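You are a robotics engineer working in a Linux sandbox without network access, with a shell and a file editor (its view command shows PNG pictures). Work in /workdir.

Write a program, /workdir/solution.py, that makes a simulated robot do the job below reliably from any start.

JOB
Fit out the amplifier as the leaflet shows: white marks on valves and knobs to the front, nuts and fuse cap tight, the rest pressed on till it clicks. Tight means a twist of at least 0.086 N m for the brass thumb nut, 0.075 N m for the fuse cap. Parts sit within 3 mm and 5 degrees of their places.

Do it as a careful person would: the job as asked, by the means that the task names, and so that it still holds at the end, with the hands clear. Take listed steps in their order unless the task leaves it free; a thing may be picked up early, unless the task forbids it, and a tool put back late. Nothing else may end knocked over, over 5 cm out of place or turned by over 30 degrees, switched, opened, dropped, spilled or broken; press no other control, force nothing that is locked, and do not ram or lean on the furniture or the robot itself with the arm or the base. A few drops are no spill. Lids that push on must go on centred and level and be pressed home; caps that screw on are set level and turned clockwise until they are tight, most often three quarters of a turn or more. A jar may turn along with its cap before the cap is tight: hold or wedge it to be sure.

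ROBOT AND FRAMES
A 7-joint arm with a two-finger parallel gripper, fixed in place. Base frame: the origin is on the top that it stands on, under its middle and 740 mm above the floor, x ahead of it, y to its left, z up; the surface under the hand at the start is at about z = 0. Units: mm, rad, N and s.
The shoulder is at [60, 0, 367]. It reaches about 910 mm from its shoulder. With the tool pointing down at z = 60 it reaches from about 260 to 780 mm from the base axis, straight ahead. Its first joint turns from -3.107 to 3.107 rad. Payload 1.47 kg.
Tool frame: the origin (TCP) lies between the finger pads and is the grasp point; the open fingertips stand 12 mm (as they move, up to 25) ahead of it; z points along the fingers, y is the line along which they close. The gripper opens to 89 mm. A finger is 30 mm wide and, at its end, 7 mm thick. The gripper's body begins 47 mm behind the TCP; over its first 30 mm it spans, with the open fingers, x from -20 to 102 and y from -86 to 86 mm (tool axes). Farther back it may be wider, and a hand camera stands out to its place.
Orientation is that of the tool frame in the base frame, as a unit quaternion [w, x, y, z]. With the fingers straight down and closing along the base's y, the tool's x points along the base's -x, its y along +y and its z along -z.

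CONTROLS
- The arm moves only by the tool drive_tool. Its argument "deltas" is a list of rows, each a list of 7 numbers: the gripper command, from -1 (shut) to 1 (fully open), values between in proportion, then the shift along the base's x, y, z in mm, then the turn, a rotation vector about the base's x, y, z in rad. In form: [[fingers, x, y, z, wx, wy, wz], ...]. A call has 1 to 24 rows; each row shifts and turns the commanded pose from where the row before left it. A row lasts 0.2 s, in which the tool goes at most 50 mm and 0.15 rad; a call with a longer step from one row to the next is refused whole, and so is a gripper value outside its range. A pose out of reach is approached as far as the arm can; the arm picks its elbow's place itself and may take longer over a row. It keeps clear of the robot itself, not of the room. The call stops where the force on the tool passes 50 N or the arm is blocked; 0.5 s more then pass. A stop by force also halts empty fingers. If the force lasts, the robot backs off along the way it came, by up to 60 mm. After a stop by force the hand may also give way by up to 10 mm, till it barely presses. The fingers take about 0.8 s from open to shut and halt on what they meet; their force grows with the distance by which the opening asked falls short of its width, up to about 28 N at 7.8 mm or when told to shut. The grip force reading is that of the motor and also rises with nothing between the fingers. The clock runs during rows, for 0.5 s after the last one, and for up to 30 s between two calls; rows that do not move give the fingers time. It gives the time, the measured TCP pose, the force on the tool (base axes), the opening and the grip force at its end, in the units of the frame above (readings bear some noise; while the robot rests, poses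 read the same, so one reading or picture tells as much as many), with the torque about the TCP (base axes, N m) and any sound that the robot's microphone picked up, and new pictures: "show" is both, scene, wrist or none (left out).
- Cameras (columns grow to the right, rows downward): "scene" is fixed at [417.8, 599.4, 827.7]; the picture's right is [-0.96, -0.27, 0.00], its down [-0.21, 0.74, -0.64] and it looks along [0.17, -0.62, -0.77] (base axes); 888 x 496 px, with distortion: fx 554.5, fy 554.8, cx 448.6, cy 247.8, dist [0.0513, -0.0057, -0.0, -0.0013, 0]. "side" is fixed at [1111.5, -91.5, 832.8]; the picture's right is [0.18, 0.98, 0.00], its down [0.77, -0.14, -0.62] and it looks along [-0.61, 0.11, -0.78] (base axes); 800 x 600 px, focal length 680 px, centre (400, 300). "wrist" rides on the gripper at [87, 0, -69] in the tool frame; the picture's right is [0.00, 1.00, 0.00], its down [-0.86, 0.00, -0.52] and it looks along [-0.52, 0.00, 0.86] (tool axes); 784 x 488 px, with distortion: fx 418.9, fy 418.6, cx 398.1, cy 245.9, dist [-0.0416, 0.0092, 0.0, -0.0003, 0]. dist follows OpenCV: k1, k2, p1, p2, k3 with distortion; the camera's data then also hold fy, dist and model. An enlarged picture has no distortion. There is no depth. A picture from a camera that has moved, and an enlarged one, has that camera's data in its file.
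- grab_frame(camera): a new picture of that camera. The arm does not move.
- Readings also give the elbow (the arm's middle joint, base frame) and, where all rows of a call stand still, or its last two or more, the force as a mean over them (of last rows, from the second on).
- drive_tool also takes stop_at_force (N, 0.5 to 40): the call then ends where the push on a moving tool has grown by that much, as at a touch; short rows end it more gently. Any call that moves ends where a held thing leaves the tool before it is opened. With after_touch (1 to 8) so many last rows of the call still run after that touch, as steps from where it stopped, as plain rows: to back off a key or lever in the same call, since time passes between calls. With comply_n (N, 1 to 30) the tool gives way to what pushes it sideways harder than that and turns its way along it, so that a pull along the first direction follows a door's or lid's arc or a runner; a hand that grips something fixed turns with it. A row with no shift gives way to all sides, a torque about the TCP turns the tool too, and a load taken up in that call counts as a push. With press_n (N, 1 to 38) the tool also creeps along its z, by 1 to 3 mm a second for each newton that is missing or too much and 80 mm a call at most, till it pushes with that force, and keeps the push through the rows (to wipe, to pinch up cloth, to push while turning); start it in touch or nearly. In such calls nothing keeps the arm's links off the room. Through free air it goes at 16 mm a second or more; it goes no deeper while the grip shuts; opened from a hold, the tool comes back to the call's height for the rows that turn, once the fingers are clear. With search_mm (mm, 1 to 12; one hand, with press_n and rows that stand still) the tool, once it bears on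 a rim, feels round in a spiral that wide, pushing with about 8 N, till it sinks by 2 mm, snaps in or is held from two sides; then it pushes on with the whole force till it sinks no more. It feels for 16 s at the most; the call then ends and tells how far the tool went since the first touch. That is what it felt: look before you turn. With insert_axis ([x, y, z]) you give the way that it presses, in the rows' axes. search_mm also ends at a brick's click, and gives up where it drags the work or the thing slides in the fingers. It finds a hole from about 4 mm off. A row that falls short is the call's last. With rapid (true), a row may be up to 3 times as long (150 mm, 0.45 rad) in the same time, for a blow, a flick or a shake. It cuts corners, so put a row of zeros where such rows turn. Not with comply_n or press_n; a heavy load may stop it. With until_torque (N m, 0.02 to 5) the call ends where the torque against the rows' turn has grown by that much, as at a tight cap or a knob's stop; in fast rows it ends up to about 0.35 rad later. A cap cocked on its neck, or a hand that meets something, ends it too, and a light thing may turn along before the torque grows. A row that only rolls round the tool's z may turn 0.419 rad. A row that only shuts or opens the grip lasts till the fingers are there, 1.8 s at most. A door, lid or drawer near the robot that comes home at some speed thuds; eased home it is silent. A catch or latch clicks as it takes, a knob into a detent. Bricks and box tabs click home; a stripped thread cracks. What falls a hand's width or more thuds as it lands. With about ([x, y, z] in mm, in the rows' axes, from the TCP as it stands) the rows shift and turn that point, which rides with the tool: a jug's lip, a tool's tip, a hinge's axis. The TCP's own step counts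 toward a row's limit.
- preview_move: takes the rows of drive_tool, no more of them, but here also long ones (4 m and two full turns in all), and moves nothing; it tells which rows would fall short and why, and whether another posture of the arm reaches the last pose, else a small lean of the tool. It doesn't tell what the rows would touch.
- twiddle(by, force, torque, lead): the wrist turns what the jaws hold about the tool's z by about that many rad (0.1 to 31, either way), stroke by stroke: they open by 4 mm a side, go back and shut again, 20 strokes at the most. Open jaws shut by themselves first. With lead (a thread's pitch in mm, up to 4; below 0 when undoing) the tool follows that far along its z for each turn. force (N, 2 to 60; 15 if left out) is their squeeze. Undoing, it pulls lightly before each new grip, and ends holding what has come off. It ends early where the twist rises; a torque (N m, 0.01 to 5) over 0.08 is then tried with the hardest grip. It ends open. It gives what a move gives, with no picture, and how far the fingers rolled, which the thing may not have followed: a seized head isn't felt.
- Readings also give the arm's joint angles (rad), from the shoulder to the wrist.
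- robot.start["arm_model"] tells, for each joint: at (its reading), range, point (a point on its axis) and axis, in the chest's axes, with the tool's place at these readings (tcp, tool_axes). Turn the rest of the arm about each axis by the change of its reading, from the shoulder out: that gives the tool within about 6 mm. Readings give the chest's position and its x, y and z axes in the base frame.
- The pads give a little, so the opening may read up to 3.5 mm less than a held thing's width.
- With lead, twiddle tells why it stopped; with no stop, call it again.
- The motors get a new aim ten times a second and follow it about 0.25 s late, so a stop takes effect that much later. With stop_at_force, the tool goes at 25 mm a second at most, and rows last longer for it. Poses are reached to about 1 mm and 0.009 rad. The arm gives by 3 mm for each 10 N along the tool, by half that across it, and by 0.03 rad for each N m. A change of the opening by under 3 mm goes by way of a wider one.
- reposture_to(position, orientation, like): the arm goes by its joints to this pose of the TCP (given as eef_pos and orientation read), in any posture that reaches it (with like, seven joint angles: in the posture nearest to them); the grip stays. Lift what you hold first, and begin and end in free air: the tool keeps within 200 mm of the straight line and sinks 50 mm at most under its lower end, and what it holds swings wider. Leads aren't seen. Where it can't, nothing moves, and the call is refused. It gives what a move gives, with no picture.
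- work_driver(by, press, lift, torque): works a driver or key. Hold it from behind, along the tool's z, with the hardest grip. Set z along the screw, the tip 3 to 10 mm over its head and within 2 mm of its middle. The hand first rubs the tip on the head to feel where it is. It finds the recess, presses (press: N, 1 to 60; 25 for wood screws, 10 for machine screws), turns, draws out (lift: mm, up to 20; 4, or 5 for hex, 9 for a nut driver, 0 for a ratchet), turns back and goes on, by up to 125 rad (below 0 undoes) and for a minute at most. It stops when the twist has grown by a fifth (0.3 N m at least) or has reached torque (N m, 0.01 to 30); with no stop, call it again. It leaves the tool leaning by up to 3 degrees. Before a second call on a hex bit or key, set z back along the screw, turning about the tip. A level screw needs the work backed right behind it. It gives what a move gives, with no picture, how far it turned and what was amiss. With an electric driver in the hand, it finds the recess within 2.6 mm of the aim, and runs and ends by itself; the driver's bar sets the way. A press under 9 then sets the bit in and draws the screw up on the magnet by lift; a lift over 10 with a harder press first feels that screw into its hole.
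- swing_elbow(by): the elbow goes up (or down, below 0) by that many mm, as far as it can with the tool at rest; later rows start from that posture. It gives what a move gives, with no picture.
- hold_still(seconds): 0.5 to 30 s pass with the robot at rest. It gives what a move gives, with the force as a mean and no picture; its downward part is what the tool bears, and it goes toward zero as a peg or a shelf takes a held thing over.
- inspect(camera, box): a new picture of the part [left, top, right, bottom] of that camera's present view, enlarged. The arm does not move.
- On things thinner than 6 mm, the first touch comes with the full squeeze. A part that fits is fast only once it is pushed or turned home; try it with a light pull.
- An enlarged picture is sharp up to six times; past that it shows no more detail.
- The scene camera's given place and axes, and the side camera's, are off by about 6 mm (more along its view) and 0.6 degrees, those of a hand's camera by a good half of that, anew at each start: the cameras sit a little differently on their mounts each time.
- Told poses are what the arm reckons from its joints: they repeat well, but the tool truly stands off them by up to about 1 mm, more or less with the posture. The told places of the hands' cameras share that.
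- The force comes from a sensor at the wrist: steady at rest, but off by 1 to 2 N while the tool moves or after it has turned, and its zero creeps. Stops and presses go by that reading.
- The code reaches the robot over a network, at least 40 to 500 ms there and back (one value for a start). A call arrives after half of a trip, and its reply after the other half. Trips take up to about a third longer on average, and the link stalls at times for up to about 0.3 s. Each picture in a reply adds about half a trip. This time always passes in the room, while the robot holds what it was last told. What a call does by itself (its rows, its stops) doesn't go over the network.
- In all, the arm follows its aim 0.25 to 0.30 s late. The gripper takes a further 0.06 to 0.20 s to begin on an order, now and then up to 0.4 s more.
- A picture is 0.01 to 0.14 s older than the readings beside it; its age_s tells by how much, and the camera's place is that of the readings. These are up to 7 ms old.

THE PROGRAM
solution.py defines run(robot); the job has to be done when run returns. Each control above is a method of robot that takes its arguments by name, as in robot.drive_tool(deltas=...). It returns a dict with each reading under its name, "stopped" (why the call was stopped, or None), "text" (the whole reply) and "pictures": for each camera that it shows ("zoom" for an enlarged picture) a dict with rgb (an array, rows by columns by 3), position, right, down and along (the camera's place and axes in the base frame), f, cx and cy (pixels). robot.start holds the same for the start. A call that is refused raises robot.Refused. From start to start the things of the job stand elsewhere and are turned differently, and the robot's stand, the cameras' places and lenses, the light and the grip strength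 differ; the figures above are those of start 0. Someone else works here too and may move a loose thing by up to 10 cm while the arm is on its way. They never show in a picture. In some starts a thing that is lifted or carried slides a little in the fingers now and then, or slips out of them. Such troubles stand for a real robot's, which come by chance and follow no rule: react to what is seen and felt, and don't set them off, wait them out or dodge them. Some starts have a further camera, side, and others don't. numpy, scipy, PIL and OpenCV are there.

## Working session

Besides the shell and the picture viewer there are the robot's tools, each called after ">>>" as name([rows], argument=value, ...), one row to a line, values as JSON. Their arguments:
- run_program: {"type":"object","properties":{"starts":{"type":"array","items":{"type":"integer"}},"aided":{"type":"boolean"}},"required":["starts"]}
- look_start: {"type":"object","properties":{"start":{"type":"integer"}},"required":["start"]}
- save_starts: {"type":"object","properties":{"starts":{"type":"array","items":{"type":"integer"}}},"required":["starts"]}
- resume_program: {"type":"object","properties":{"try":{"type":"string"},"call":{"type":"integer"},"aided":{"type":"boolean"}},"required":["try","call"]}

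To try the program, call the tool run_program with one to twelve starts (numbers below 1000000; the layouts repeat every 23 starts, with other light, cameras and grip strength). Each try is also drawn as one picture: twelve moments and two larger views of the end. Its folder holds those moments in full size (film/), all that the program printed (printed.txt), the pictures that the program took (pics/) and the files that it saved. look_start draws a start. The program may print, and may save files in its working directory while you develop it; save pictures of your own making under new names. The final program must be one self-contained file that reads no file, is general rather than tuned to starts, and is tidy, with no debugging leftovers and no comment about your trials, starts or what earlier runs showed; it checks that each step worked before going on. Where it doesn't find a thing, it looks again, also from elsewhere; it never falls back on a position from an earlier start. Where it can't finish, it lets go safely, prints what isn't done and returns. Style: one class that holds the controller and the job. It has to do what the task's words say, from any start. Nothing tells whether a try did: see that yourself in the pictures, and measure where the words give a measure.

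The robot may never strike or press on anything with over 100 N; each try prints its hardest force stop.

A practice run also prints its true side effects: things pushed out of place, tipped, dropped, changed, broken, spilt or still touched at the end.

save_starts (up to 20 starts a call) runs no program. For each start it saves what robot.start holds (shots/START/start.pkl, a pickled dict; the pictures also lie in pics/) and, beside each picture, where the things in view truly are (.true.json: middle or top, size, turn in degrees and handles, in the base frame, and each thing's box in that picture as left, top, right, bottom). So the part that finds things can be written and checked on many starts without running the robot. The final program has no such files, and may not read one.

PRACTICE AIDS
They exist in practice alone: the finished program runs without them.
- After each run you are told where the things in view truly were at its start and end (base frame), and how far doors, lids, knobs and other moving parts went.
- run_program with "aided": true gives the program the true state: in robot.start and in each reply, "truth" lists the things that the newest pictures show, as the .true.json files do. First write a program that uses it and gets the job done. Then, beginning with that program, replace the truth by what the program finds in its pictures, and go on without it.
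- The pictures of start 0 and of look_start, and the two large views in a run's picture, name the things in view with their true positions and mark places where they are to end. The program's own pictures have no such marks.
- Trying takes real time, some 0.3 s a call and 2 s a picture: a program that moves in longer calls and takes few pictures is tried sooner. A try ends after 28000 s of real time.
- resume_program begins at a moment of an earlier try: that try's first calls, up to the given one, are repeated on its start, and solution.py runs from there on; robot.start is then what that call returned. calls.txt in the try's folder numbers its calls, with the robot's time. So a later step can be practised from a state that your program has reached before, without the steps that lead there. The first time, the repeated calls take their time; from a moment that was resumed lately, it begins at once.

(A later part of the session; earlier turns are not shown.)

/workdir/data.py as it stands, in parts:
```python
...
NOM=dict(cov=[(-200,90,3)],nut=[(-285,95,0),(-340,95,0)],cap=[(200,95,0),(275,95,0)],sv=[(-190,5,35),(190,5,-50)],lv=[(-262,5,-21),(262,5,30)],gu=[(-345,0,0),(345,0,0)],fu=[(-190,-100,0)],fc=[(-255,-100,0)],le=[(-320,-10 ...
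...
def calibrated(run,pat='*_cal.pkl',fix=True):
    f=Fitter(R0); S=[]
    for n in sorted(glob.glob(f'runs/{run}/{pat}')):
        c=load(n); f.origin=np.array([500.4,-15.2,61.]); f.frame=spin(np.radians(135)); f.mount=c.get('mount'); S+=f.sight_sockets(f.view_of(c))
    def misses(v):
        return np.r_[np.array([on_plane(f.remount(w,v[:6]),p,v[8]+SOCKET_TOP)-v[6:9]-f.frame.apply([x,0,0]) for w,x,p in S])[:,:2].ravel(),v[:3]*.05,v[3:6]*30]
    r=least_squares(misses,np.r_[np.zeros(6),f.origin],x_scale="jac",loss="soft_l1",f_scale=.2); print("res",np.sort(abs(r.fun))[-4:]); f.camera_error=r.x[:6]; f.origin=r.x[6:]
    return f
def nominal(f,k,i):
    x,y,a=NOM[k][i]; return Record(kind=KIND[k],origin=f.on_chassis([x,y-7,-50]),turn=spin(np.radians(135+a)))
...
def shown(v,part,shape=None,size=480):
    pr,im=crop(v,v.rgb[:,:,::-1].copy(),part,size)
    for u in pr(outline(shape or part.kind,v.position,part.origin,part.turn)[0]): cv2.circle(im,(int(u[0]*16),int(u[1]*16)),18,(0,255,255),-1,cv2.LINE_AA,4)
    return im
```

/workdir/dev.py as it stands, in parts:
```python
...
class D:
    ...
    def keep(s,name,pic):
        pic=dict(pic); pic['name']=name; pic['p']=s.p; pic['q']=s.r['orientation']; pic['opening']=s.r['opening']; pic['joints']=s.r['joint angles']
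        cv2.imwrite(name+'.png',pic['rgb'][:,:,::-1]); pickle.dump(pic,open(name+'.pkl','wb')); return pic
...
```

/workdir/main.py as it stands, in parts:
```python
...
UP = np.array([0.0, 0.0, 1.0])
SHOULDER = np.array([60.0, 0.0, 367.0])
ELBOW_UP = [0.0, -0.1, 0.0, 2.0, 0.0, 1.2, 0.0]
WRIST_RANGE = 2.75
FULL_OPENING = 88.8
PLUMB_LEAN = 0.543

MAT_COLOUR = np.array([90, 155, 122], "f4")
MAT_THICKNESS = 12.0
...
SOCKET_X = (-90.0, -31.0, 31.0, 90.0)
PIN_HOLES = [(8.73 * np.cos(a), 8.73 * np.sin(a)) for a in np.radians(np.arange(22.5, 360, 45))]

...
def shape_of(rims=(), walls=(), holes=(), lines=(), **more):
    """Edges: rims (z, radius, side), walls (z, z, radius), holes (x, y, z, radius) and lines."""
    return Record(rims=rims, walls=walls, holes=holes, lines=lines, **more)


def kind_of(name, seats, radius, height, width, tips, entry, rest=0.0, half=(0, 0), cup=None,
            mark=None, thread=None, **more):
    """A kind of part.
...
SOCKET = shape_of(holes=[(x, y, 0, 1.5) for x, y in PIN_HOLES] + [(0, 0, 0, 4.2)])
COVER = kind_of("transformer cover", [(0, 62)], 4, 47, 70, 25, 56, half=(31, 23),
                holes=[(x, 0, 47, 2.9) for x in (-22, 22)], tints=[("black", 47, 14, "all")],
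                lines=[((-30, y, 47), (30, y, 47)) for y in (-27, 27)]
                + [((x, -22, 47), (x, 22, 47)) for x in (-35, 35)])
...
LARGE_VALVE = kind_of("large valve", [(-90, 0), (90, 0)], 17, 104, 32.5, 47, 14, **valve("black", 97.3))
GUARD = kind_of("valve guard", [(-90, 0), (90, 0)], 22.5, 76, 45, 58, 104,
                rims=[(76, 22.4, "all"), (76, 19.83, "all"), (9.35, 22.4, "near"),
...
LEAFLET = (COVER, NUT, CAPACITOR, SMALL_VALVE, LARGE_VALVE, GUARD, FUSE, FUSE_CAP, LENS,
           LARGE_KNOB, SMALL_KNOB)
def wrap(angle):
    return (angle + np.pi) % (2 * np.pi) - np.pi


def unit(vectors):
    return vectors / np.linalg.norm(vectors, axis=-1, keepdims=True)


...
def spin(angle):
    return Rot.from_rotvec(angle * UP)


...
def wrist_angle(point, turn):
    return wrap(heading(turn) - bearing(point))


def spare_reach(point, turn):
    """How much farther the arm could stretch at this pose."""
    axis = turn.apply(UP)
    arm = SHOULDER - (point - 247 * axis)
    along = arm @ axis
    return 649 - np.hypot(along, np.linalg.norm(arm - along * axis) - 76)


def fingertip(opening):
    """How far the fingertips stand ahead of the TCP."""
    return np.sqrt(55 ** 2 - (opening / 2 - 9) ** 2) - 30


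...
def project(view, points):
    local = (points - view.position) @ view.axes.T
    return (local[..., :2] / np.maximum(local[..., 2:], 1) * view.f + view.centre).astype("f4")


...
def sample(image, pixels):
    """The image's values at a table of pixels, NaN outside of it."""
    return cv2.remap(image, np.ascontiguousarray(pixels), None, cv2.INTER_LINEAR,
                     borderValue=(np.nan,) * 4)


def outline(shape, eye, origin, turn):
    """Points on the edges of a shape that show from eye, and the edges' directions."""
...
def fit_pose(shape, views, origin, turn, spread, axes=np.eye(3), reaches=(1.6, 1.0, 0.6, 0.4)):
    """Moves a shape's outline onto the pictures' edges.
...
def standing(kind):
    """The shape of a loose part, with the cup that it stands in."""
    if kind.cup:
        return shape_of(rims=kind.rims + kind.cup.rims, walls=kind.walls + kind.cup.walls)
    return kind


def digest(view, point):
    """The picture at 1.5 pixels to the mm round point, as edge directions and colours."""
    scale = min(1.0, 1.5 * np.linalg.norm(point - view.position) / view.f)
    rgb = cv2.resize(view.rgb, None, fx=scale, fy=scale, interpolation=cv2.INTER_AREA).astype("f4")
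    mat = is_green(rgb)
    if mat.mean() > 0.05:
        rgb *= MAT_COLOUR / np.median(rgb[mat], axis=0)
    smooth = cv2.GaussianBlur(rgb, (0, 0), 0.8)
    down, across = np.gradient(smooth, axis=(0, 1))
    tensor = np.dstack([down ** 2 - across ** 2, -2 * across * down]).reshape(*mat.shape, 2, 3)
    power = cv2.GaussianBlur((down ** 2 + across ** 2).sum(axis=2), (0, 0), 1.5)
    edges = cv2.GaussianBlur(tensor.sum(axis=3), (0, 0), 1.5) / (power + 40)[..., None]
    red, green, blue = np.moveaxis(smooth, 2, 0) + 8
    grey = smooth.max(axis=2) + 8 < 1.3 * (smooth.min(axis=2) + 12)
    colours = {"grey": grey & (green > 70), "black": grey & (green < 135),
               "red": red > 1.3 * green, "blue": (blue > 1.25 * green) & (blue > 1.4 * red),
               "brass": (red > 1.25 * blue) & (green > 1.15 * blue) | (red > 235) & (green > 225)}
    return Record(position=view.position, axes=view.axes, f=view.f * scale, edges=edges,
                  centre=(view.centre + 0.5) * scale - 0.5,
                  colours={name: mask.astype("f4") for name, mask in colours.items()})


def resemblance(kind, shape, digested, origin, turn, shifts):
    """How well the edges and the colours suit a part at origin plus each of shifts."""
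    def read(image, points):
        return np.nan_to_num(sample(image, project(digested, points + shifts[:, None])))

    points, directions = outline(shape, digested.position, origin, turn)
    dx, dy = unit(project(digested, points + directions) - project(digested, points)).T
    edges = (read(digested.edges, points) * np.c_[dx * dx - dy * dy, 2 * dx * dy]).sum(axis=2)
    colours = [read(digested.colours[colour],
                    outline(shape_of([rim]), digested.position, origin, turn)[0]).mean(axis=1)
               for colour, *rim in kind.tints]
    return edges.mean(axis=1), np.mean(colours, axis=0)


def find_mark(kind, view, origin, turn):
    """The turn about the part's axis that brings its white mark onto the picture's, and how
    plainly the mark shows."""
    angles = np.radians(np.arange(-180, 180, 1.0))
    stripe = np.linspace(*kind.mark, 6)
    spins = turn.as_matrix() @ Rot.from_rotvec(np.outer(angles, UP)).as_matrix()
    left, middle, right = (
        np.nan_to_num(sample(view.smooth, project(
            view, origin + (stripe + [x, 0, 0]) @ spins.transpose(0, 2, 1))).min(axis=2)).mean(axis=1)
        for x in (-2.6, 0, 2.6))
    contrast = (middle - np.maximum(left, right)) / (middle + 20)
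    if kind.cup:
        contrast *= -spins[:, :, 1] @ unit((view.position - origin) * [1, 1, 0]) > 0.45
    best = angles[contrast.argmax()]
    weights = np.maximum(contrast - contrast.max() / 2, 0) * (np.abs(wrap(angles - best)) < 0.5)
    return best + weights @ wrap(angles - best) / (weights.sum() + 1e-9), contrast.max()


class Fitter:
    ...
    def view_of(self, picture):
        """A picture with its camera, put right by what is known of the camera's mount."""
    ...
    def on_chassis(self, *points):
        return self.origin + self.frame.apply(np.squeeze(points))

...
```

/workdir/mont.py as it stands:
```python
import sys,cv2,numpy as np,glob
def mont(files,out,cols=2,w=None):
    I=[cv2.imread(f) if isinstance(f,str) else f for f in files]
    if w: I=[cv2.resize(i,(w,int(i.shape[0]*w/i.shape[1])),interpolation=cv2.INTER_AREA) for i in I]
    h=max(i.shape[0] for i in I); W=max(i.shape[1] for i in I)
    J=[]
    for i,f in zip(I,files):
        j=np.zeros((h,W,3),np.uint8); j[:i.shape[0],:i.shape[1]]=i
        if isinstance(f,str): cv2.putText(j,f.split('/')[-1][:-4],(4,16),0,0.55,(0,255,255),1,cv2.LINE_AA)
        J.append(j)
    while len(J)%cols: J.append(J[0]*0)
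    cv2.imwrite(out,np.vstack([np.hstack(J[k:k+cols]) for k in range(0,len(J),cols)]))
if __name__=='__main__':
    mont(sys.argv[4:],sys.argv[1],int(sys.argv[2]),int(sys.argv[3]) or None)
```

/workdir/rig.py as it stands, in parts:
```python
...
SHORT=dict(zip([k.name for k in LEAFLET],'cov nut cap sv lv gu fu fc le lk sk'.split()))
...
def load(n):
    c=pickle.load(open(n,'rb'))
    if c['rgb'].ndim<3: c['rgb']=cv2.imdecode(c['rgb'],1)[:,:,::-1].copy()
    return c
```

```bash
cd /workdir && cat exp.py; for r in 009 012 013; do echo "=== $r"; cat runs/${r}_start0/solution.py; done
```

```text
from dev import *
class E(D):
    def go(s,p,R=None,g=None,step=40,pad=0,tag='go',**kw):
        if g is not None: s.g=g
        if R is None: R=s.cR
        d=np.array(p)-s.cp; w=(R*s.cR.inv()).as_rotvec()
        n=int(max(1,np.ceil(np.linalg.norm(d)/step),np.ceil(np.linalg.norm(w)/0.14)))
        rows=[[s.g,*(d/n),*(w/n)]]*n+[[s.g,0,0,0,0,0,0]]*pad
        for i in range(0,len(rows),24):
            s.r=s.robot.drive_tool(deltas=[list(map(float,x)) for x in rows[i:i+24]],show='none',**kw)
        s.cp=np.array(p,float); s.cR=R
        if s.r['stopped'] or np.linalg.norm(s.p-s.cp)>2: s.cp=s.p; s.cR=s.R
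        else: s.cp=(s.cp+s.p)/2; s.cR=Rot.concatenate([s.cR,s.R]).mean()
        if tag: s.show(tag)
    def rows(s,rows,tag='rows',**kw):
        D.rows(s,rows,tag,**kw)
        if 'press_n' in kw or np.abs(np.array(rows)[:,1:]).sum()>0: s.cp=s.p; s.cR=s.R
    def sync(s,p,R):
        s.r=s.robot.reposture_to(position=list(map(float,p)),orientation=qR(R),like=[0,-0.1,0,2,0,1.2,-0.8]); s.cp=np.array(p,float); s.cR=R; s.show('sync')
def M(x,y,z): return A(x+.7,y+.2,z+12)
def S(x,y,z): return A(x+.74,y+7.35,z+62)
def pick(d,name,x,y,tipz,w,yaw,lean=0,hz=15,hh=30,xo=0):
    R=down(yaw,lean); off=-R.apply([xo,0,tip(w)])
    d.go([*d.cp[:2],250],tag=''); d.go(M(x,y,200)+off,R,g=G(w+10),tag=''); d.go(M(x,y,tipz+15)+off,tag=''); d.go(M(x,y,tipz)+off,step=5,tag=name+' at')
    d.rows([[-1,0,0,0,0,0,0]]); hand(d,name+'0',hz,hh); d.go(d.cp+[0,0,30],step=10,tag=''); d.go([*d.cp[:2],250],tag='up')
def put(d,name,x,y,tipz,w,yaw,depth,lean=0,hz=15,hh=30,xo=0,force=(8,16,24),rel=True):
    R=down(yaw,lean); off=-R.apply([xo,0,tip(w)]); P=S(x,y,tipz)+off
    d.go([*P[:2],d.cp[2]],R,tag=''); d.go(P+[0,0,depth+20],tag=''); d.go(P+[0,0,depth+4],step=4,tag='hover'); hand(d,name+'1',hz,hh); print('seat z',P[2])
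    for f in force:
        d.go(P-[0,0,8],step=1.5,stop_at_force=f,tag=f' push{f}')
        if 'heard' in d.r['text']: break
    hand(d,name+'2',hz,hh)
    if rel: d.rows([[G(w+8),0,0,0,0,0,0]]); d.go([*d.cp[:2],250],tag='')
=== 009
import sys; sys.path.insert(0,'/workdir')
from dev import *
def run(robot):
    d=D(robot); d.g=-1
    for i in range(4):
        d.r=robot.twiddle(by=12.5,force=15,torque=0.13,lead=0.8); d.show('tw'); print(d.r['text'].split('\n')[:2], d.R.as_euler('ZYX',degrees=True), d.r['joint angles'][6])
        hand(d,f'tw{i}',22,20)
        if 'twist' in d.r['text'] and 'rose' in d.r['text']: break
    d.g=G(30)
    d.go(d.p+[0,0,80],down(45))
    for i in range(4): d.rows([[d.g,0,0,0,0,0,0]])
    for i in range(4): d.rows([[d.g,0.2,0,0,0,0,0]]); print(d.p)
    for i in range(4): d.rows([[d.g,0,0,-1,0,0,0]]*3); print(d.p,(d.R*down(45).inv()).as_rotvec(degrees=True))
    for i in range(3): d.rows([[d.g,0,0,10,0,0,0]]*3); print(d.p,(d.R*down(45).inv()).as_rotvec(degrees=True))
    for i in range(3): d.rows([[d.g,0,0,-10,0,0,0]]*3); print(d.p,(d.R*down(45).inv()).as_rotvec(degrees=True))
    for i in range(3): d.rows([[d.g,0,0,-1,0,0,0]]*3,stop_at_force=5); print(d.p,(d.R*down(45).inv()).as_rotvec(degrees=True))
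=== 012
import sys,time; sys.path.insert(0,'/workdir')
from exp import *
def run(robot):
    t0=time.time()
    d=E(robot); d.g=G(30); d.sync([480,0,280],down(45))
    print(robot.preview_move(deltas=[[0,400,0,-200,0,0,0]])); print(robot.preview_move(deltas=[[0,10,0,0,0,0,0]]))
    pick(d,'fu',-190,-100,23,6,20,hz=25,hh=20); put(d,'fu',-96,-54,23-8,6,45,26,hz=30,hh=22,force=(3,6))
    d.go(*d.aim(S(-96,-54,20),45,200,-10)); d.snap('F'); d.zoom('F_fu',S(-96,-54,18),22)
    pick(d,'fc',-255,-100,10,22,0,hz=15,hh=20); put(d,'fc',-96,-54,10+8,22,85,20,hz=20,hh=22,force=(4,),rel=False)
    def yaw(): return np.degrees(np.arctan2(*d.R.apply([1,0,0])[1::-1]))
    def row(g,dz,w,n,tag=None,**kw):
        d.r=robot.drive_tool(deltas=[[g,0,0,dz/n,0,0,w/n]]*n,show='none',**kw)
        if tag: print(tag,'t',d.r['time'],'yaw %.1f'%yaw(),'z',d.p[2],'Fz',d.r['force'][2],'Mz',d.r['moment'][2],d.r['opening'],(d.r['stopped'] or '')[:70],[l for l in d.r['text'].split('\n') if 'heard' in l])
    def screw(stroke,w,n,N,pitch):
        for i in range(N):
            y0=yaw(); m0=d.r['moment'][2]
            row(-1,0,-stroke,n,'turn m0=%.2f'%m0,press_n=3,until_torque=0.05)
            if d.r['stopped']: break
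            row(G(w+6),0,0,1); row(G(w+6),0,stroke,int(np.ceil(stroke/0.41))); row(-1,0,0,1,' grip')
        for i in range(14):
            row(-1,0,-0.04,1,'step')
            if 'crack' in d.r['text']: break
        row(G(w+6),0,0,1,'open')
    screw(1.4,22,7,20,1)
    d.cp=d.p; d.cR=d.R; d.g=G(28); hand(d,'fcdone',20,22); d.go(d.p+[0,0,150]); print('real',time.time()-t0)
    pick(d,'nut',-340,95,5,18,-10,hz=18,hh=16); d.go([480,-40,260],down(45));put(d,'nut',22,62,5+47,18,125,9,hz=20,hh=20,force=(3,),rel=False)
    screw(2.8,18,8,16,0.8); print('real',time.time()-t0)
=== 013
import sys,time; sys.path.insert(0,'/workdir')
from exp import *
def run(robot):
    d=E(robot); d.g=G(30); d.sync([480,0,280],down(45))
    def yaw(): return np.degrees(np.arctan2(*d.R.apply([1,0,0])[1::-1]))
    def call(rows,tag=None,**kw):
        d.r=robot.drive_tool(deltas=[list(map(float,r)) for r in rows],show='none',**kw)
        if tag: print(tag,'t',d.r['time'],'yaw %.1f'%yaw(),'p',toA(d.p),'F',d.r['force'],'Mz',d.r['moment'][2],d.r['opening'],d.r['grasp_force'],(d.r['stopped'] or '')[:30],[l for l in d.r['text'].split('\n') if 'heard' in l])
    roll=lambda g,w,n:[[g,0,0,0,0,0,w/n]]*n
    pick(d,'nut',-340,95,5,18,-10,hz=18,hh=16); d.go([480,-40,260],down(45));put(d,'nut',22,62,5+47,18,150,9,hz=20,hh=20,force=(3,),rel=False)
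    P=d.p.copy(); y0=yaw()
    call(roll(-1,-5.4,14),'first',press_n=3,until_torque=0.05); turned=5.4
    for i in range(9):
        e=P-[0,0,turned/6.283*.8]-d.p
        call([[G(24),0,0,0,0,0,0]]+roll(G(24),5.4,14)+[[G(24),*e,0,0,0],[G(15),0,0,0,0,0,0]],'back')
        call(roll(G(15),-5.4,14),'turn',until_torque=0.05); turned+=5.4
        if d.r['stopped']: break
    e=P-[0,0,4.8]-d.p; b=np.radians((y0-yaw())%360)
    call([[G(24),0,0,0,0,0,0]]+roll(G(24),b,14)+[[G(24),*e,0,0,0]],'back'); call(roll(-1,0,1),'grip')
    for i in range(22):
        call(roll(-1,-0.04,1),'step')
        if 'crack' in d.r['text']: break
    call(roll(G(24),0,1),'open'); hand(d,'done',20,20)
```

```bash
cd /workdir && for r in 009 013; do echo "=== $r"; cut -c1-200 runs/${r}_start0/printed.txt | tail -62; done
```

```text
=== 009
tw t 109.9 A [-21.78  69.72 139.4 ] F [-0.28  0.14 -0.2 ] M [ 0.03 -0.04  0.04] op 26.4 0.1 ['mean force: [0.14, -0.15, -0.3]', 'fingers rolled: 12.497', 'strokes: 5']
['time: 109.9', 'eef_pos: [472.1, -75.2, 139.4]'] [-151.18    0.03  179.42] 2.241
tw t 159.9 A [-21.92  69.3  137.5 ] F [-0.28 -0.   -0.2 ] M [ 0.04 -0.04  0.03] op 26.4 0.0 ['mean force: [0.11, -0.15, -0.21]', 'fingers rolled: 12.497', 'strokes: 5']
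['time: 159.9', 'eef_pos: [472.5, -75.0, 137.5]'] [-148.06    0.03  179.06] 2.152
tw t 206.2 A [-21.71  69.37 134.5 ] F [-0.07  0.35 -0.4 ] M [-0.01 -0.01  0.02] op 26.7 0.0 ['mean force: [-0.05, -0.26, -0.37]', 'fingers rolled: 9.582', 'strokes: 5', 'stopped: the twist at the wris
['time: 206.2', 'eef_pos: [472.3, -74.9, 134.5]'] [-141.1     0.48  179.32] 2.014
go t 210.6 A [-21.71  69.23 178.9 ] F [-0.07  0.07 -0.1 ] M [0.07 0.   0.06] op 29.7 0.1 ['out of reach, approached as far as the arm can: row 13 (row 13: joint 7 at its end (1 is at the shoulder); sh
rows t 212.3 A [-21.71  69.23 178.9 ] F [-0.28  0.28 -0.3 ] M [ 0.04 -0.03  0.06] op 29.7 0.0 ['mean force: [0.13, -0.32, -0.27]']
rows t 213.3 A [-21.71  69.23 179.  ] F [-0.28  0.28 -0.4 ] M [ 0.04 -0.04  0.06] op 29.7 0.0 ['mean force: [0.03, -0.39, -0.35]']
rows t 214.2 A [-21.71  69.23 178.9 ] F [-0.35  0.21 -0.3 ] M [ 0.06 -0.04  0.06] op 29.7 0.3 ['mean force: [0.0, -0.4, -0.38]']
rows t 215.1 A [-21.71  69.23 178.9 ] F [-0.21  0.35 -0.3 ] M [ 0.03 -0.03  0.06] op 29.7 0.0 ['mean force: [-0.05, -0.42, -0.42]']
rows t 216.0 A [-21.71  69.23 179.  ] F [-0.14  0.28 -0.5 ] M [ 0.05 -0.02  0.06] op 29.7 0.0 []
[472.4 -74.8 179. ]
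rows t 216.9 A [-21.71  69.23 178.9 ] F [-0.21  0.21 -0.3 ] M [ 0.04 -0.03  0.05] op 29.7 0.2 []
[472.4 -74.8 178.9]
rows t 217.8 A [-22.42  68.38 178.8 ] F [-0.07  0.21 -0.2 ] M [0.05 0.01 0.06] op 29.7 0.0 []
[473.5 -74.7 178.8]
rows t 218.7 A [-22.34  68.31 178.8 ] F [-0.14  0.14 -0.4 ] M [ 0.06 -0.02  0.06] op 29.7 0.1 []
[473.5 -74.6 178.8]
rows t 220.1 A [-22.49  68.31 176.6 ] F [-0.35  0.35 -0.4 ] M [ 0.03 -0.04  0.06] op 29.7 0.0 []
[473.6 -74.7 176.6] [-0.11 -0.71 77.51]
rows t 221.4 A [-22.34  68.17 173.5 ] F [-0.28  0.28 -0.5 ] M [ 0.04 -0.02  0.07] op 29.7 0.2 []
[473.6 -74.5 173.5] [-0.04 -0.55 77.51]
rows t 222.7 A [-21.71  69.23 170.1 ] F [-0.35  0.07 -0.5 ] M [ 0.07 -0.04  0.07] op 29.7 0.1 []
[472.4 -74.8 170.1] [-0.04 -0.55 77.36]
rows t 224.0 A [-21.85  68.8  166.7 ] F [-0.57  0.28 -0.5 ] M [ 0.04 -0.08  0.06] op 29.7 0.2 []
[472.8 -74.6 166.7] [-0.04 -0.55 77.51]
rows t 225.3 A [-22.2   68.87 197.8 ] F [-0.49  0.07 -0.7 ] M [ 0.06 -0.06  0.07] op 29.7 0.2 []
[473.  -74.9 197.8] [ 0.01 -0.67 77.36]
rows t 226.6 A [-22.7  68.8 227.1] F [-0.42  0.14 -0.3 ] M [ 0.06 -0.06  0.06] op 29.7 0.0 []
[473.4 -75.2 227.1] [ 0.01 -0.67 77.36]
rows t 227.9 A [-22.06  68.87 256.6 ] F [-0.42  0.14 -0.3 ] M [ 0.06 -0.05  0.06] op 29.7 0.1 []
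[472.9 -74.8 256.6] [ 0.01 -0.67 77.36]
rows t 229.3 A [-21.99  68.66 227.1 ] F [-0.42  0.28 -0.4 ] M [ 0.04 -0.06  0.06] op 29.7 0.1 []
[473.  -74.6 227.1] [-0.04 -0.55 77.51]
rows t 230.6 A [-22.13  68.8  196.5 ] F [-0.42  0.28 -0.2 ] M [ 0.04 -0.06  0.07] op 29.7 0.1 []
[473.  -74.8 196.5] [-0.15 -0.6  77.51]
rows t 231.9 A [-21.92  69.16 166.6 ] F [-0.35  0.21 -0.3 ] M [ 0.06 -0.05  0.06] op 29.7 0.1 []
[472.6 -74.9 166.6] [ 0.08 -0.5  77.51]
rows t 233.2 A [-22.42  69.08 163.6 ] F [ 0.07 -0.07  0.  ] M [0.   0.01 0.  ] op 29.7 0.1 []
[473.  -75.2 163.6] [-0.04 -0.55 77.51]
rows t 234.5 A [-22.49  69.01 161.5 ] F [ 0.    0.28 -0.1 ] M [-0.04 -0.    0.  ] op 29.7 0.1 []
[473.1 -75.2 161.5] [-0.04 -0.55 77.51]
rows t 235.8 A [-22.27  68.94 158.  ] F [ 0.07 -0.35  0.1 ] M [0.06 0.   0.  ] op 29.7 0.0 []
[473. -75. 158.] [-0.15 -0.6  77.51]
=== 013
sync t 378.6 A [ 25.1   10.82 280.  ] F [0.49 0.07 0.1 ] M [-0.01  0.06  0.  ] op 30.0 0.0 []
nut at t 387.0 A [-339.84   95.46   41.6 ] F [0.28 0.28 0.3 ] M [-0.06  0.04  0.  ] op 27.9 0.1 []
rows t 388.4 A [-339.62   95.67   41.6 ] F [0.42 0.28 0.5 ] M [-0.04  0.03 -0.01] op 17.1 28.4 []
up t 392.2 A [-339.84   96.17  249.8 ] F [0.21 0.07 0.  ] M [-0.01  0.03  0.  ] op 17.1 28.1 []
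go t 394.7 A [ -2.12  40.31 259.4 ] F [ 0.42  0.28 -0.3 ] M [-0.06  0.04 -0.01] op 17.1 27.3 []
hover t 401.1 A [ 23.19  69.58 151.5 ] F [0.07 0.21 0.1 ] M [0.01 0.01 0.03] op 17.1 28.0 []
seat z 138.96
 push3 t 403.5 A [ 21.92  69.3  144.1 ] F [-0.92 -0.21  0.  ] M [-0.01 -0.    0.  ] op 17.1 27.7 ['stopped in row 7: the force on the tool changed by as much a']
first t 407.6 yaw -159.8 p [ 22.49  68.59 143.4 ] F [2.8, 0.3, 2.3] Mz 0.01 17.1 27.5  []
back t 412.6 yaw 150.0 p [ 22.7   69.23 142.4 ] F [2.7, 1.2, 0.1] Mz 0.0 18.0 8.3  []
turn t 416.5 yaw -160.0 p [ 22.7   69.23 142.  ] F [0.9, 0.6, -0.2] Mz 0.02 18.0 8.0  []
back t 421.6 yaw 150.2 p [ 21.78  69.44 143.7 ] F [1.0, 2.5, 0.0] Mz -0.01 17.7 7.4  []
turn t 425.5 yaw -159.7 p [ 22.49  69.3  142.8 ] F [1.8, 3.5, -0.3] Mz 0.01 17.1 6.6  []
back t 430.4 yaw 149.9 p [ 21.78  69.3  142.3 ] F [1.5, 2.3, 0.1] Mz 0.01 18.0 7.5  []
turn t 433.9 yaw -159.8 p [ 22.91  70.43 142.  ] F [-1.3, 2.6, -0.3] Mz 0.01 17.1 5.5  []
back t 438.8 yaw 150.1 p [ 20.15  68.8  141.7 ] F [0.4, -0.3, -0.2] Mz 0.01 18.0 7.6  []
turn t 442.4 yaw -159.5 p [ 22.7   69.51 140.8 ] F [-2.6, 2.4, 0.0] Mz 0.02 17.1 6.3  []
back t 447.2 yaw 150.1 p [ 19.73  68.52 141.6 ] F [0.9, 1.1, 0.1] Mz -0.01 18.0 7.1  []
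turn t 450.7 yaw -159.7 p [ 22.27  69.23 140.  ] F [-2.8, 3.1, -0.1] Mz 0.02 17.1 5.7  []
back t 455.5 yaw 150.0 p [ 19.09  68.87 141.5 ] F [0.6, 1.3, 0.1] Mz 0.02 17.7 6.9  []
turn t 459.1 yaw -159.8 p [ 22.56  69.79 140.4 ] F [-4.8, 3.6, 0.1] Mz 0.02 17.1 6.7  []
back t 464.3 yaw 150.1 p [ 18.74  68.52 140.5 ] F [-0.2, 0.5, 0.1] Mz -0.01 17.7 6.4  []
turn t 465.5 yaw 117.9 p [ 18.95  70.29 139.7 ] F [-0.6, 0.4, 0.2] Mz -0.05 17.1 6.3 stopped in row 3: the torque g []
back t 469.6 yaw 149.9 p [ 21.64  70.   139.6 ] F [0.2, -0.3, 0.0] Mz 0.0 24.0 0.0  []
grip t 471.0 yaw 149.9 p [ 21.57  69.23 139.7 ] F [1.4, 2.1, -0.3] Mz 0.02 17.1 27.9  []
step t 471.9 yaw 148.0 p [ 21.57  69.23 139.7 ] F [0.1, 0.2, 0.0] Mz 0.03 17.1 27.9  []
step t 472.9 yaw 145.4 p [ 21.57  69.23 139.7 ] F [-0.1, -0.4, 0.2] Mz 0.07 17.1 27.8  []
step t 473.8 yaw 143.4 p [ 21.5  69.3 139.7] F [-0.3, -0.4, 0.1] Mz 0.05 17.1 27.8  []
step t 474.7 yaw 140.8 p [ 21.5  69.3 139.7] F [0.0, -0.5, 0.2] Mz 0.08 17.1 28.6  []
step t 475.6 yaw 138.6 p [ 21.57  69.37 139.7 ] F [-0.3, -0.7, -0.1] Mz 0.07 17.1 27.9  []
step t 476.6 yaw 136.5 p [ 21.57  69.37 139.7 ] F [0.3, -0.2, 0.0] Mz 0.09 17.1 28.1  []
step t 477.5 yaw 134.1 p [ 21.5   69.44 139.7 ] F [-0.1, 0.2, 0.0] Mz 0.06 17.1 27.8  []
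step t 478.4 yaw 131.8 p [ 21.57  69.51 139.7 ] F [0.4, -0.5, -0.1] Mz 0.13 17.1 28.2  []
step t 479.3 yaw 129.4 p [ 21.57  69.51 139.7 ] F [-0.6, -0.2, 0.4] Mz 0.13 17.1 27.9  []
step t 480.2 yaw 127.3 p [ 21.57  69.51 139.7 ] F [-0.2, -0.4, 0.3] Mz 0.16 17.1 28.2  []
step t 481.1 yaw 125.1 p [ 21.64  69.58 139.7 ] F [0.0, -0.3, -0.2] Mz 0.1 17.1 27.9  []
step t 482.2 yaw 122.8 p [ 21.64  69.58 139.7 ] F [-0.4, -0.5, 0.2] Mz 0.15 17.1 27.5  []
step t 483.2 yaw 120.7 p [ 21.64  69.58 139.7 ] F [-0.3, -0.6, -0.2] Mz 0.14 17.1 27.9  []
step t 484.1 yaw 118.3 p [ 21.78  69.58 139.7 ] F [-0.4, -0.5, -0.1] Mz 0.19 17.7 28.1  []
step t 485.0 yaw 115.9 p [ 21.85  69.65 139.7 ] F [0.2, -0.2, 0.0] Mz 0.2 17.7 27.6  []
step t 485.9 yaw 113.7 p [ 21.92  69.58 139.7 ] F [-0.4, -0.3, 0.3] Mz 0.19 17.7 27.9  []
step t 486.8 yaw 111.3 p [ 21.92  69.58 139.7 ] F [-0.8, 0.1, 0.6] Mz 0.16 17.7 28.2  []
step t 487.7 yaw 109.0 p [ 22.2   69.58 139.9 ] F [0.5, -0.2, -0.3] Mz 0.19 17.7 27.9  []
step t 488.7 yaw 107.0 p [ 22.2   69.58 139.9 ] F [-0.7, 1.8, 0.1] Mz 0.17 18.0 27.8  []
step t 489.6 yaw 104.5 p [ 22.06  69.72 139.9 ] F [-0.3, -0.2, 0.2] Mz 0.12 18.0 28.1  []
step t 490.5 yaw 102.0 p [ 22.06  69.72 139.9 ] F [-0.4, -0.3, 0.1] Mz 0.14 18.0 27.7  []
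step t 491.4 yaw 99.7 p [ 22.06  69.72 139.9 ] F [-0.3, -0.3, -0.1] Mz 0.13 18.0 27.8  []
open t 492.7 yaw 99.7 p [ 21.28  68.8  139.8 ] F [0.0, -0.4, 0.0] Mz -0.02 24.0 0.0  []
```

```bash
cd /workdir && python3 - <<'E'
s=open('main.py').read()

# --- kinds
s=s.replace('''GUARD = kind_of("valve guard", [(-90, 0), (90, 0)], 22.5, 76, 45, 58, 104,''','''GUARD = kind_of("valve guard", [(-90, 0), (90, 0)], 22.5, 76, 45, 58, 10,''')
s=s.replace('4, 47, 70, 25, 56, half','4, 47, 70, 25, 44, half')
s=s.replace("PLUMB_LEAN = 0.543\n","PLUMB_LEAN = 0.543\nSTILL = np.zeros(6)\n")

# --- kinematic limits
a=s.index('def spare_reach'); b=s.index('def fingertip')
s=s[:a]+'''def wrist_place(point, turn):
    """Where the arm's wrist lies from the shoulder at this pose of the tool."""
    axis = turn.apply(UP)
    arm = point - 247 * axis - SHOULDER
    return arm - 76 * unit(arm - (arm @ axis) * axis)


def spare_reach(point, turn):
    return UPPER_ARM + FOREARM - np.linalg.norm(wrist_place(point, turn))


def reachable(point, turn):
    """Whether the arm takes this pose without swinging its elbow far behind the robot."""
    wrist = wrist_place(point, turn)
    length = np.linalg.norm(wrist)
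    fold = (UPPER_ARM ** 2 + length ** 2 - FOREARM ** 2) / (2 * UPPER_ARM * length)
    behind = -UPPER_ARM * np.cos(np.arcsin(wrist[2] / length) + np.arccos(np.clip(fold, -1, 1)))
    return (behind < 150 and spare_reach(point, turn) > 5
            and abs(wrist_angle(point, turn)) < WRIST_RANGE)


'''+s[b:]
s=s.replace("ELBOW_UP = [","UPPER_ARM, FOREARM = 297.0, 352.0\nELBOW_UP = [")

a=s.index('def resemblance'); b=s.index('def find_mark')
s=s[:a]+'''def edge_match(shape, digested, origin, turn, shifts):
    """How well the picture's edges suit a shape at origin plus each of shifts."""
    points, directions = outline(shape, digested.position, origin, turn)
    dx, dy = unit(project(digested, points + directions) - project(digested, points)).T
    edges = np.nan_to_num(sample(digested.edges, project(digested, points + shifts[:, None])))
    return (edges * np.c_[dx * dx - dy * dy, 2 * dx * dy]).sum(axis=2).mean(axis=1)


def tint_match(kind, digested, origin, turn, shifts):
    """How well the picture's colours suit a part at origin plus each of shifts."""
    shares = []
    for colour, *rim in kind.tints:
        points = outline(shape_of([rim]), digested.position, origin, turn)[0] + shifts[:, None]
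        shares.append(np.nan_to_num(sample(digested.colours[colour], project(digested, points))))
    return np.prod([0.2 + 0.8 * share.mean(axis=1) for share in shares], axis=0)


def likeness(kind, shape, digests, origin, turn, shifts=np.zeros((1, 3))):
    """Edges and colours together, as the two best pictures have them; 0.5 and more is a find."""
    scores = [edge_match(shape, digested, origin, turn, shifts)
              * (0.6 + 0.4 * tint_match(kind, digested, origin, turn, shifts))
              for digested in digests]
    return np.sort(scores, axis=0)[-2:].mean(axis=0)


def spot_parts(kind, views, digests, tiles):
    """Parts of this kind that seem to stand on these tiles of the bench, with their scores."""
    shape = standing(kind)
    shifts = np.array(list(product(np.arange(-TILE, TILE + 1, 4) / 2, repeat=2)))
    shifts = np.c_[shifts, np.zeros(len(shifts))]
    turns = [spin(angle) for angle in np.arange(0, np.pi if kind is COVER else 0.1, np.pi / 18)]
    for tile in tiles:
        tints = np.sort([tint_match(kind, each, tile, turns[0], shifts) for each in digests], axis=0)
        near = shifts[tints[-2:].mean(axis=0) > 0.33]
        if not len(near):
            continue
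        scores = np.array([likeness(kind, shape, digests, tile, turn, near) for turn in turns])
        turn, shift = np.unravel_index(scores.argmax(), scores.shape)
        if scores.max() < 0.3:
            continue
        origin, turn, _ = fit_pose(shape, views, tile + near[shift], turns[turn],
                                   [2, 2, 0.3, 0, 0, 0.1 * (kind is COVER)], reaches=(3, 2, 1.3))
        score = likeness(kind, shape, digests, origin, turn)[0]
        if kind.mark and not kind.cup:
            angle, plain = max((find_mark(kind, view, origin, turn) for view in views),
                               key=lambda mark: mark[1])
            turn, score = turn * spin(angle), score + (0.15 if plain > PLAIN_MARK else -0.3)
        yield Record(kind=kind, origin=origin, turn=turn, score=score)


'''+s[b:]
s=s.replace('"black": grey & (green < 135)','"black": grey & (green < 160)')
s=s.replace("PIN_HOLES =","TILE = 40\nPLAIN_MARK = 0.2\nPIN_HOLES =")
open('main.py','w').write(s)
E
cat > t13.py <<'E'
from data import *
import time,sys
for s in (1,3,8):
    f=calibrated(f'014_start{s}')
    for side in (-1,1):
        N=sorted(glob.glob(f'runs/014_start{s}/*survey{"-" if side<0 else ""}[0-9]*.pkl'))
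        V=[f.view_of(load(n)) for n in N]; t0=time.time()
        D=[digest(v,f.on_chassis([side*260,0,-50])) for v in V]
        tiles=[f.on_chassis([side*x,y,-50]) for x in range(20,480,40) for y in range(-220,200,40) if not(x<130 and -80<y<100)]
        C=[c for k in LEAFLET for c in spot_parts(k,V,D,tiles)]
        C.sort(key=lambda c:-c.score); print(s,side,time.time()-t0,len(C)); keep=[]
        for c in C:
            if c.score<.3: break
            if any(c.kind is q.kind and np.linalg.norm(c.origin-q.origin)<3 for q in keep): continue
            keep.append(c); l=f.frame.inv().apply(c.origin-f.origin); k=SHORT[c.kind.name]
            e=min(np.linalg.norm((nominal(f,k,i).origin-c.origin)[:2]) for i in range(len(NOM[k])))
            print('   ',k,l,'%.2f'%c.score,'OK %.1f'%e if e<3 else 'false',round(np.degrees(wrap(c.turn.as_rotvec()[2]-np.radians(135)))) if k in('cov','lk','sk') else '')
E
python3 t13.py
```

```text
res [0.3  0.34 0.37 0.37]
1 -1 3.6375479698181152 37
    nut [-284.9    87.65  -50.42] 0.88 OK 0.4 
    nut [-339.91   87.68  -50.46] 0.85 OK 0.3 
    fc [-254.95 -107.17  -50.64] 0.84 OK 0.2 
    le [-319.91 -107.14  -50.55] 0.79 OK 0.2 
    lv [-261.93   -2.22  -50.68] 0.76 OK 0.2 
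    gu [-344.9    -7.2   -50.33] 0.75 OK 0.2 
    nut [-319.68 -106.15  -51.09] 0.74 false 
    fu [-189.97 -107.11  -50.47] 0.67 OK 0.1 
    fu [-340.18   87.22  -50.03] 0.62 false 
    fu [-285.12   87.2   -49.98] 0.58 false 
    sk [-190.54   -4.57  -49.85] 0.53 false 139
    sk [-187.63   -0.56  -50.24] 0.50 false 119
    sk [-254.97 -109.09  -48.92] 0.47 false -141
    fc [-262.55   -0.04  -50.07] 0.41 false 
    lv [-190.2     1.41  -50.09] 0.40 false 
    fc [-260.02   -5.51  -50.09] 0.40 false 
    fc [-190.22   -4.01  -50.07] 0.39 false 
    cov [-208.24   90.68  -50.3 ] 0.38 false -87
    cov [-192.65   91.33  -50.14] 0.38 false -87
    fc [-188.06    0.17  -50.17] 0.38 false 
    lk [-190.19   -2.18  -50.57] 0.33 false 1
    lk [-261.82   -2.14  -50.36] 0.33 false 31
1 1 5.79398512840271 70
    lk [ 199.98 -106.95  -50.29] 0.93 OK 0.1 41
    sk [ 274.72 -106.87  -50.17] 0.86 OK 0.3 -23
    lk [193.21  -3.78 -49.96] 0.86 false -8
    cap [199.57  87.78 -50.  ] 0.79 OK 0.5 
    cap [274.32  87.69 -49.7 ] 0.78 OK 0.7 
    lk [188.67  -1.13 -49.92] 0.78 false 79
    lv [261.75  -2.04 -50.2 ] 0.77 OK 0.3 
    fc [ 272.52 -104.71  -50.16] 0.69 false 
    sk [191.85  -9.45 -49.97] 0.60 false -128
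    fc [203.95  93.6  -49.88] 0.58 false 
    sk [285.98 -10.68 -49.99] 0.55 false -104
    fc [267.8   -3.93 -49.96] 0.55 false 
    fu [203.    96.9  -49.99] 0.53 false 
    lv [188.39   0.28 -50.1 ] 0.53 false 
    nut [201.13  96.68 -50.01] 0.49 false 
    cov [107.52 184.56 -50.05] 0.48 false -5
    cap [202.31  90.88 -49.92] 0.46 false 
    fc [123.51 188.17 -50.05] 0.45 false 
    fc [191.64  -9.18 -49.98] 0.45 false 
    fu [288.57  96.48 -49.99] 0.44 false 
    fc [ 61.53 196.95 -49.98] 0.43 false 
    fc [189.5    2.08 -49.97] 0.42 false 
    cov [ 85.33 181.18 -49.87] 0.38 false -95
    fu [268.67  -6.07 -49.97] 0.38 false 
    fc [284.46 -10.39 -50.02] 0.38 false 
    fu [284.43  95.5  -49.98] 0.37 false 
    le [104.56 196.66 -49.97] 0.36 false 
    cov [118.52 186.72 -50.06] 0.35 false -4
    lk [261.68  -2.09 -49.88] 0.34 false 2
    fc [ 12.52  83.15 -49.99] 0.33 false 
    gu [ 24.93 185.46 -50.18] 0.32 false 
    fc [ 193.48 -102.41  -50.06] 0.32 false 
    gu [ 99.42  71.41 -49.93] 0.32 false 
    fu [266.97  -1.4  -49.97] 0.31 false 
    fu [125.31 193.69 -49.97] 0.31 false 
    fu [287.64 -10.36 -50.01] 0.31 false 
    fu [ 60.23 203.74 -49.98] 0.30 false 
res [0.22 0.24 0.24 0.29]
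3 -1 3.6575589179992676 37
    nut [-284.68   87.95  -50.61] 0.88 OK 0.3 
    nut [-339.77   87.88  -50.77] 0.85 OK 0.3 
    fc [-254.94 -107.13  -50.68] 0.83 OK 0.1 
    le [-319.89 -107.1   -50.57] 0.78 OK 0.1 
    lv [-261.83   -2.06  -51.14] 0.73 OK 0.2 
    gu [-344.91   -7.19  -50.77] 0.73 OK 0.2 
    nut [-318.62 -105.25  -50.48] 0.71 false 
    fu [-189.96 -107.07  -50.65] 0.63 OK 0.1 
    fu [-340.45   87.88  -49.85] 0.61 false 
    fu [-285.31   87.57  -50.08] 0.58 false 
    sk [-190.48   -4.24  -49.72] 0.54 false 138
    sk [-187.13   -0.26  -50.04] 0.52 false 116
    sk [-255.49 -108.89  -49.33] 0.46 false 177
    fc [-190.24   -3.67  -50.13] 0.42 false 
    lv [-189.95    1.55  -49.77] 0.40 false 
    fc [-261.52   -0.05  -49.99] 0.40 false 
    fc [-188.12    0.71  -50.04] 0.38 false 
    cov [-192.53   91.56  -50.19] 0.37 false -87
    cov [-208.29   90.75  -50.31] 0.37 false -87
    lk [-262.05   -2.22  -50.19] 0.33 false 41
    fu [-261.4    -7.36  -50.07] 0.32 false 
    lk [-190.2    -2.28  -50.64] 0.32 false 2
3 1 5.684499979019165 57
    lk [ 199.76 -106.3   -50.22] 0.93 OK 0.7 40
    sk [ 274.47 -106.3   -50.13] 0.86 OK 0.9 -24
    cap [199.49  88.34 -50.06] 0.79 OK 0.6 
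    cap [274.19  88.16 -49.52] 0.78 OK 0.8 
    lv [261.62  -1.5  -50.17] 0.77 OK 0.6 
    lk [188.5   -0.64 -49.93] 0.76 false 79
    fc [ 272.34 -104.19  -50.27] 0.68 false 
    lv [187.    -1.58 -50.08] 0.60 false 
    sk [192.09  -9.17 -50.02] 0.57 false 2
    fu [203.    97.54 -49.97] 0.55 false 
    fc [267.8   -4.31 -50.  ] 0.53 false 
    sk [286.23 -10.54 -50.03] 0.52 false -5
    nut [202.53  97.37 -49.97] 0.50 false 
    fc [268.09  -0.4  -50.01] 0.46 false 
    fc [191.23  -9.43 -49.99] 0.42 false 
    fu [288.45  97.05 -49.99] 0.42 false 
    lk [193.15  -3.3  -49.98] 0.42 false -7
    fc [191.44   3.68 -49.98] 0.38 false 
    fu [268.53  -5.63 -49.99] 0.38 false 
    fc [207.45  91.48 -49.98] 0.37 false 
    gu [343.96  -6.54 -49.75] 0.37 OK 1.1 
    cov [ 61.31 203.16 -49.82] 0.36 false -86
    fc [285.67 -11.82 -50.03] 0.35 false 
    cov [ 99.44 206.01 -49.91] 0.35 false -85
    fu [284.11  95.79 -49.97] 0.35 false 
    fc [ 11.78  82.79 -50.04] 0.34 false 
    lk [264.83  -1.57 -49.87] 0.33 false 51
    fc [ 191.45 -100.51  -49.97] 0.33 false 
    gu [ 99.31  71.2  -50.07] 0.33 false 
    fc [ 192.12 -103.82  -49.97] 0.33 false 
    gu [  8.62 195.68 -49.97] 0.31 false 
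    fu [266.33  -1.03 -49.98] 0.31 false 
res [0.22 0.22 0.23 0.31]
8 -1 3.658086061477661 35
    fc [-254.88 -106.55  -50.86] 0.84 OK 0.5 
    le [-319.76 -106.51  -50.87] 0.79 OK 0.5 
    nut [-284.64   88.08  -50.29] 0.74 OK 0.4 
    lv [-261.84   -1.8   -50.84] 0.74 OK 0.3 
    nut [-318.85 -105.18  -50.79] 0.73 false 
    gu [-344.74   -6.77  -50.66] 0.73 OK 0.3 
    nut [-339.6    88.13  -50.4 ] 0.72 OK 0.4 
    fu [-189.97 -106.49  -50.55] 0.65 OK 0.5 
    fu [-340.15   88.41  -49.99] 0.61 false 
    fu [-284.96   88.41  -49.97] 0.57 false 
    sk [-190.12   -3.8   -50.01] 0.54 false 139
    sk [-187.88   -0.14  -50.16] 0.53 false 119
    sk [-254.44 -108.46  -48.91] 0.46 false -147
    fc [-190.79   -3.17  -50.02] 0.42 false 
    lv [-190.16    1.2   -49.89] 0.41 false 
    fc [-259.22   -3.7   -49.88] 0.40 false 
    fc [-262.46    0.48  -49.96] 0.40 false 
    cov [-208.06   90.95  -50.32] 0.40 false -87
    fc [-187.43    0.49  -49.98] 0.39 false 
    cov [-192.41   91.57  -50.12] 0.38 false -88
    lk [-190.61   -1.51  -49.59] 0.32 false 120
    lk [-261.75   -1.69  -50.3 ] 0.31 false 37
    fu [-261.21   -6.88  -49.83] 0.30 false 
8 1 5.922521114349365 70
    lk [ 200.25 -106.85  -50.09] 0.93 OK 0.3 39
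    sk [ 275.08 -106.89  -50.  ] 0.86 OK 0.1 -24
    cap [199.89  87.87 -50.01] 0.80 OK 0.2 
    lk [188.84  -1.19 -49.92] 0.78 false 79
    cap [274.73  87.8  -49.5 ] 0.78 OK 0.3 
    lv [262.05  -2.04 -50.06] 0.76 OK 0.1 
    fc [ 272.71 -104.62  -50.11] 0.67 false 
    fc [204.63  93.23 -49.91] 0.61 false 
    fc [268.84  -3.43 -50.02] 0.58 false 
    cap [202.13  89.92 -49.98] 0.56 OK 2.9 
    sk [192.03  -9.81 -50.03] 0.54 false 131
    lv [188.6    0.39 -49.99] 0.54 false 
    sk [289.05 -11.57 -49.98] 0.54 false -97
    sk [189.18   1.39 -49.99] 0.53 false 55
    cov [108.24 191.8  -50.06] 0.49 false 6
    fc [ 62.77 199.27 -49.97] 0.47 false 
    fu [204.09  97.59 -49.98] 0.46 false 
    fu [200.8   98.8  -49.96] 0.46 false 
    cov [128.54 188.03 -49.99] 0.45 false -87
    fc [127.54 196.77 -50.02] 0.45 false 
    fu [290.11  95.38 -50.  ] 0.45 false 
    cov [ 82.1  186.21 -50.17] 0.40 false -86
    fc [189.36   1.71 -49.95] 0.40 false 
    fc [190.56  -8.37 -49.98] 0.39 false 
    nut [201.06  99.01 -49.99] 0.38 false 
    fu [270.    -7.17 -49.98] 0.38 false 
    lk [262.03  -1.95 -49.84] 0.37 false 1
    gu [344.58  -7.04 -49.69] 0.36 OK 0.4 
    fu [286.43  97.62 -49.99] 0.36 false 
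    fc [286.08 -11.1  -49.99] 0.36 false 
    fu [ 60.38 202.52 -50.  ] 0.35 false 
    nut [203.86  97.02 -49.99] 0.35 false 
    le [104.93 203.78 -49.98] 0.34 false 
    fc [ 206.66 -103.88  -49.96] 0.33 false 
    gu [ 33.46 181.7  -49.86] 0.32 false 
    fc [379.78   0.01 -50.02] 0.32 false 
    fc [ 13.23  81.8  -49.96] 0.32 false 
    fu [186.76  -1.85 -49.98] 0.32 false 
    fc [ 275.31 -102.27  -49.96] 0.32 false 
    gu [ 98.28  73.11 -50.05] 0.31 false 
```

```bash
cd /workdir && cat > t14.py <<'E'
from data import *
F={s:calibrated(f'014_start{s}') for s in(1,2,3,8)}
P=dict(sv=[('red',20,16,'near'),('red',25,16,'near'),('red',31,16,'near'),('red',34,15,'near'),('red',36,12.5,'near'),('grey',76,6,'all'),('grey',6,18,'near'),('grey',15,17,'near')],
 lv=[('black',20,16,'near'),('black',25,16,'near'),('black',31,16,'near'),('black',34,15,'near'),('black',36,12.5,'near'),('grey',97,6,'all'),('grey',6,18,'near'),('grey',15,17,'near')])
for k in P:
  for i in range(2):
    for s in (1,3,8):
        f=F[s]; p=nominal(f,k,i); N=glob.glob(f'runs/014_start{s}/*survey{"-" if NOM[k][i][0]<0 else ""}[0-9]*.pkl')
        N=sorted(N)+[sorted(glob.glob(f'runs/014_start{s}/*_{k}_{w}.pkl'))[i] for w in('wide','hover')]
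        r=[]
        for n in N:
            v=f.view_of(load(n)); d=digest(v,p.origin)
            r.append(' '.join('%d'%(9.9*(tint_match(Record(tints=[t]),d,p.origin,p.turn,np.zeros((1,3)))[0]-.2)/.8) for t in P[k]))
        print(k,i,s,' | '.join(r))
f=F[3]; ims=[]
for k in P:
  for i in range(2):
    p=nominal(f,k,i); N=glob.glob(f'runs/014_start3/*survey{"-" if NOM[k][i][0]<0 else ""}[0-9]*.pkl')
    N=sorted(N)+[sorted(glob.glob(f'runs/014_start3/*_{k}_{w}.pkl'))[i] for w in('wide','hover')]
    for n in N: v=f.view_of(load(n)); ims.append(shown(v,p,standing(p.kind),360))
mont(ims,'view/a.png',4)
E
python3 t14.py
```

```text
res [0.3  0.34 0.37 0.37]
res [0.33 0.35 0.39 0.41]
res [0.22 0.24 0.24 0.29]
res [0.22 0.22 0.23 0.31]
sv 0 1 0 0 1 9 0 9 6 9 | 0 0 1 9 0 9 5 9 | 0 0 3 9 3 9 9 9 | 0 0 0 9 3 7 8 9
sv 0 3 0 0 4 9 0 9 8 9 | 0 0 1 9 0 9 2 9 | 0 1 4 9 2 9 8 9 | 0 1 4 9 3 8 8 9
sv 0 8 0 0 1 9 0 9 8 9 | 0 0 1 9 0 9 3 9 | 0 0 3 9 3 9 8 9 | 0 0 1 9 1 8 8 9
sv 1 1 0 0 1 9 0 9 7 9 | 0 0 0 5 0 9 7 9 | 0 0 3 9 4 9 8 9 | 0 1 3 9 5 7 8 9
sv 1 3 0 0 1 4 0 9 9 9 | 0 0 0 1 0 9 8 9 | 0 1 5 9 3 9 9 9 | 1 2 5 9 3 7 9 9
sv 1 8 0 0 0 6 0 9 5 9 | 0 0 0 5 0 9 5 9 | 0 0 2 9 4 9 8 9 | 0 1 3 9 4 7 8 9
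lv 0 1 9 9 9 9 9 9 8 9 | 8 6 9 9 9 9 6 9 | 7 4 8 9 9 9 8 9 | 7 4 6 9 9 7 9 9
lv 0 3 9 9 9 9 9 9 9 9 | 8 6 6 9 9 9 3 9 | 6 6 8 9 6 9 9 9 | 6 5 7 9 7 7 9 9
lv 0 8 9 9 9 9 9 9 8 9 | 8 6 8 9 9 9 7 9 | 7 5 7 9 9 8 8 9 | 6 4 5 9 9 6 8 9
lv 1 1 9 9 9 9 9 9 8 9 | 9 9 9 9 9 9 8 9 | 9 6 5 9 9 9 9 9 | 8 5 5 9 9 7 8 9
lv 1 3 9 9 9 9 9 9 9 9 | 9 9 9 9 9 9 8 9 | 8 7 7 9 7 9 8 9 | 8 6 5 9 8 7 8 9
lv 1 8 9 9 9 9 9 9 7 9 | 9 9 9 9 9 9 7 9 | 7 5 6 9 9 9 9 9 | 7 4 5 9 9 7 8 9
```

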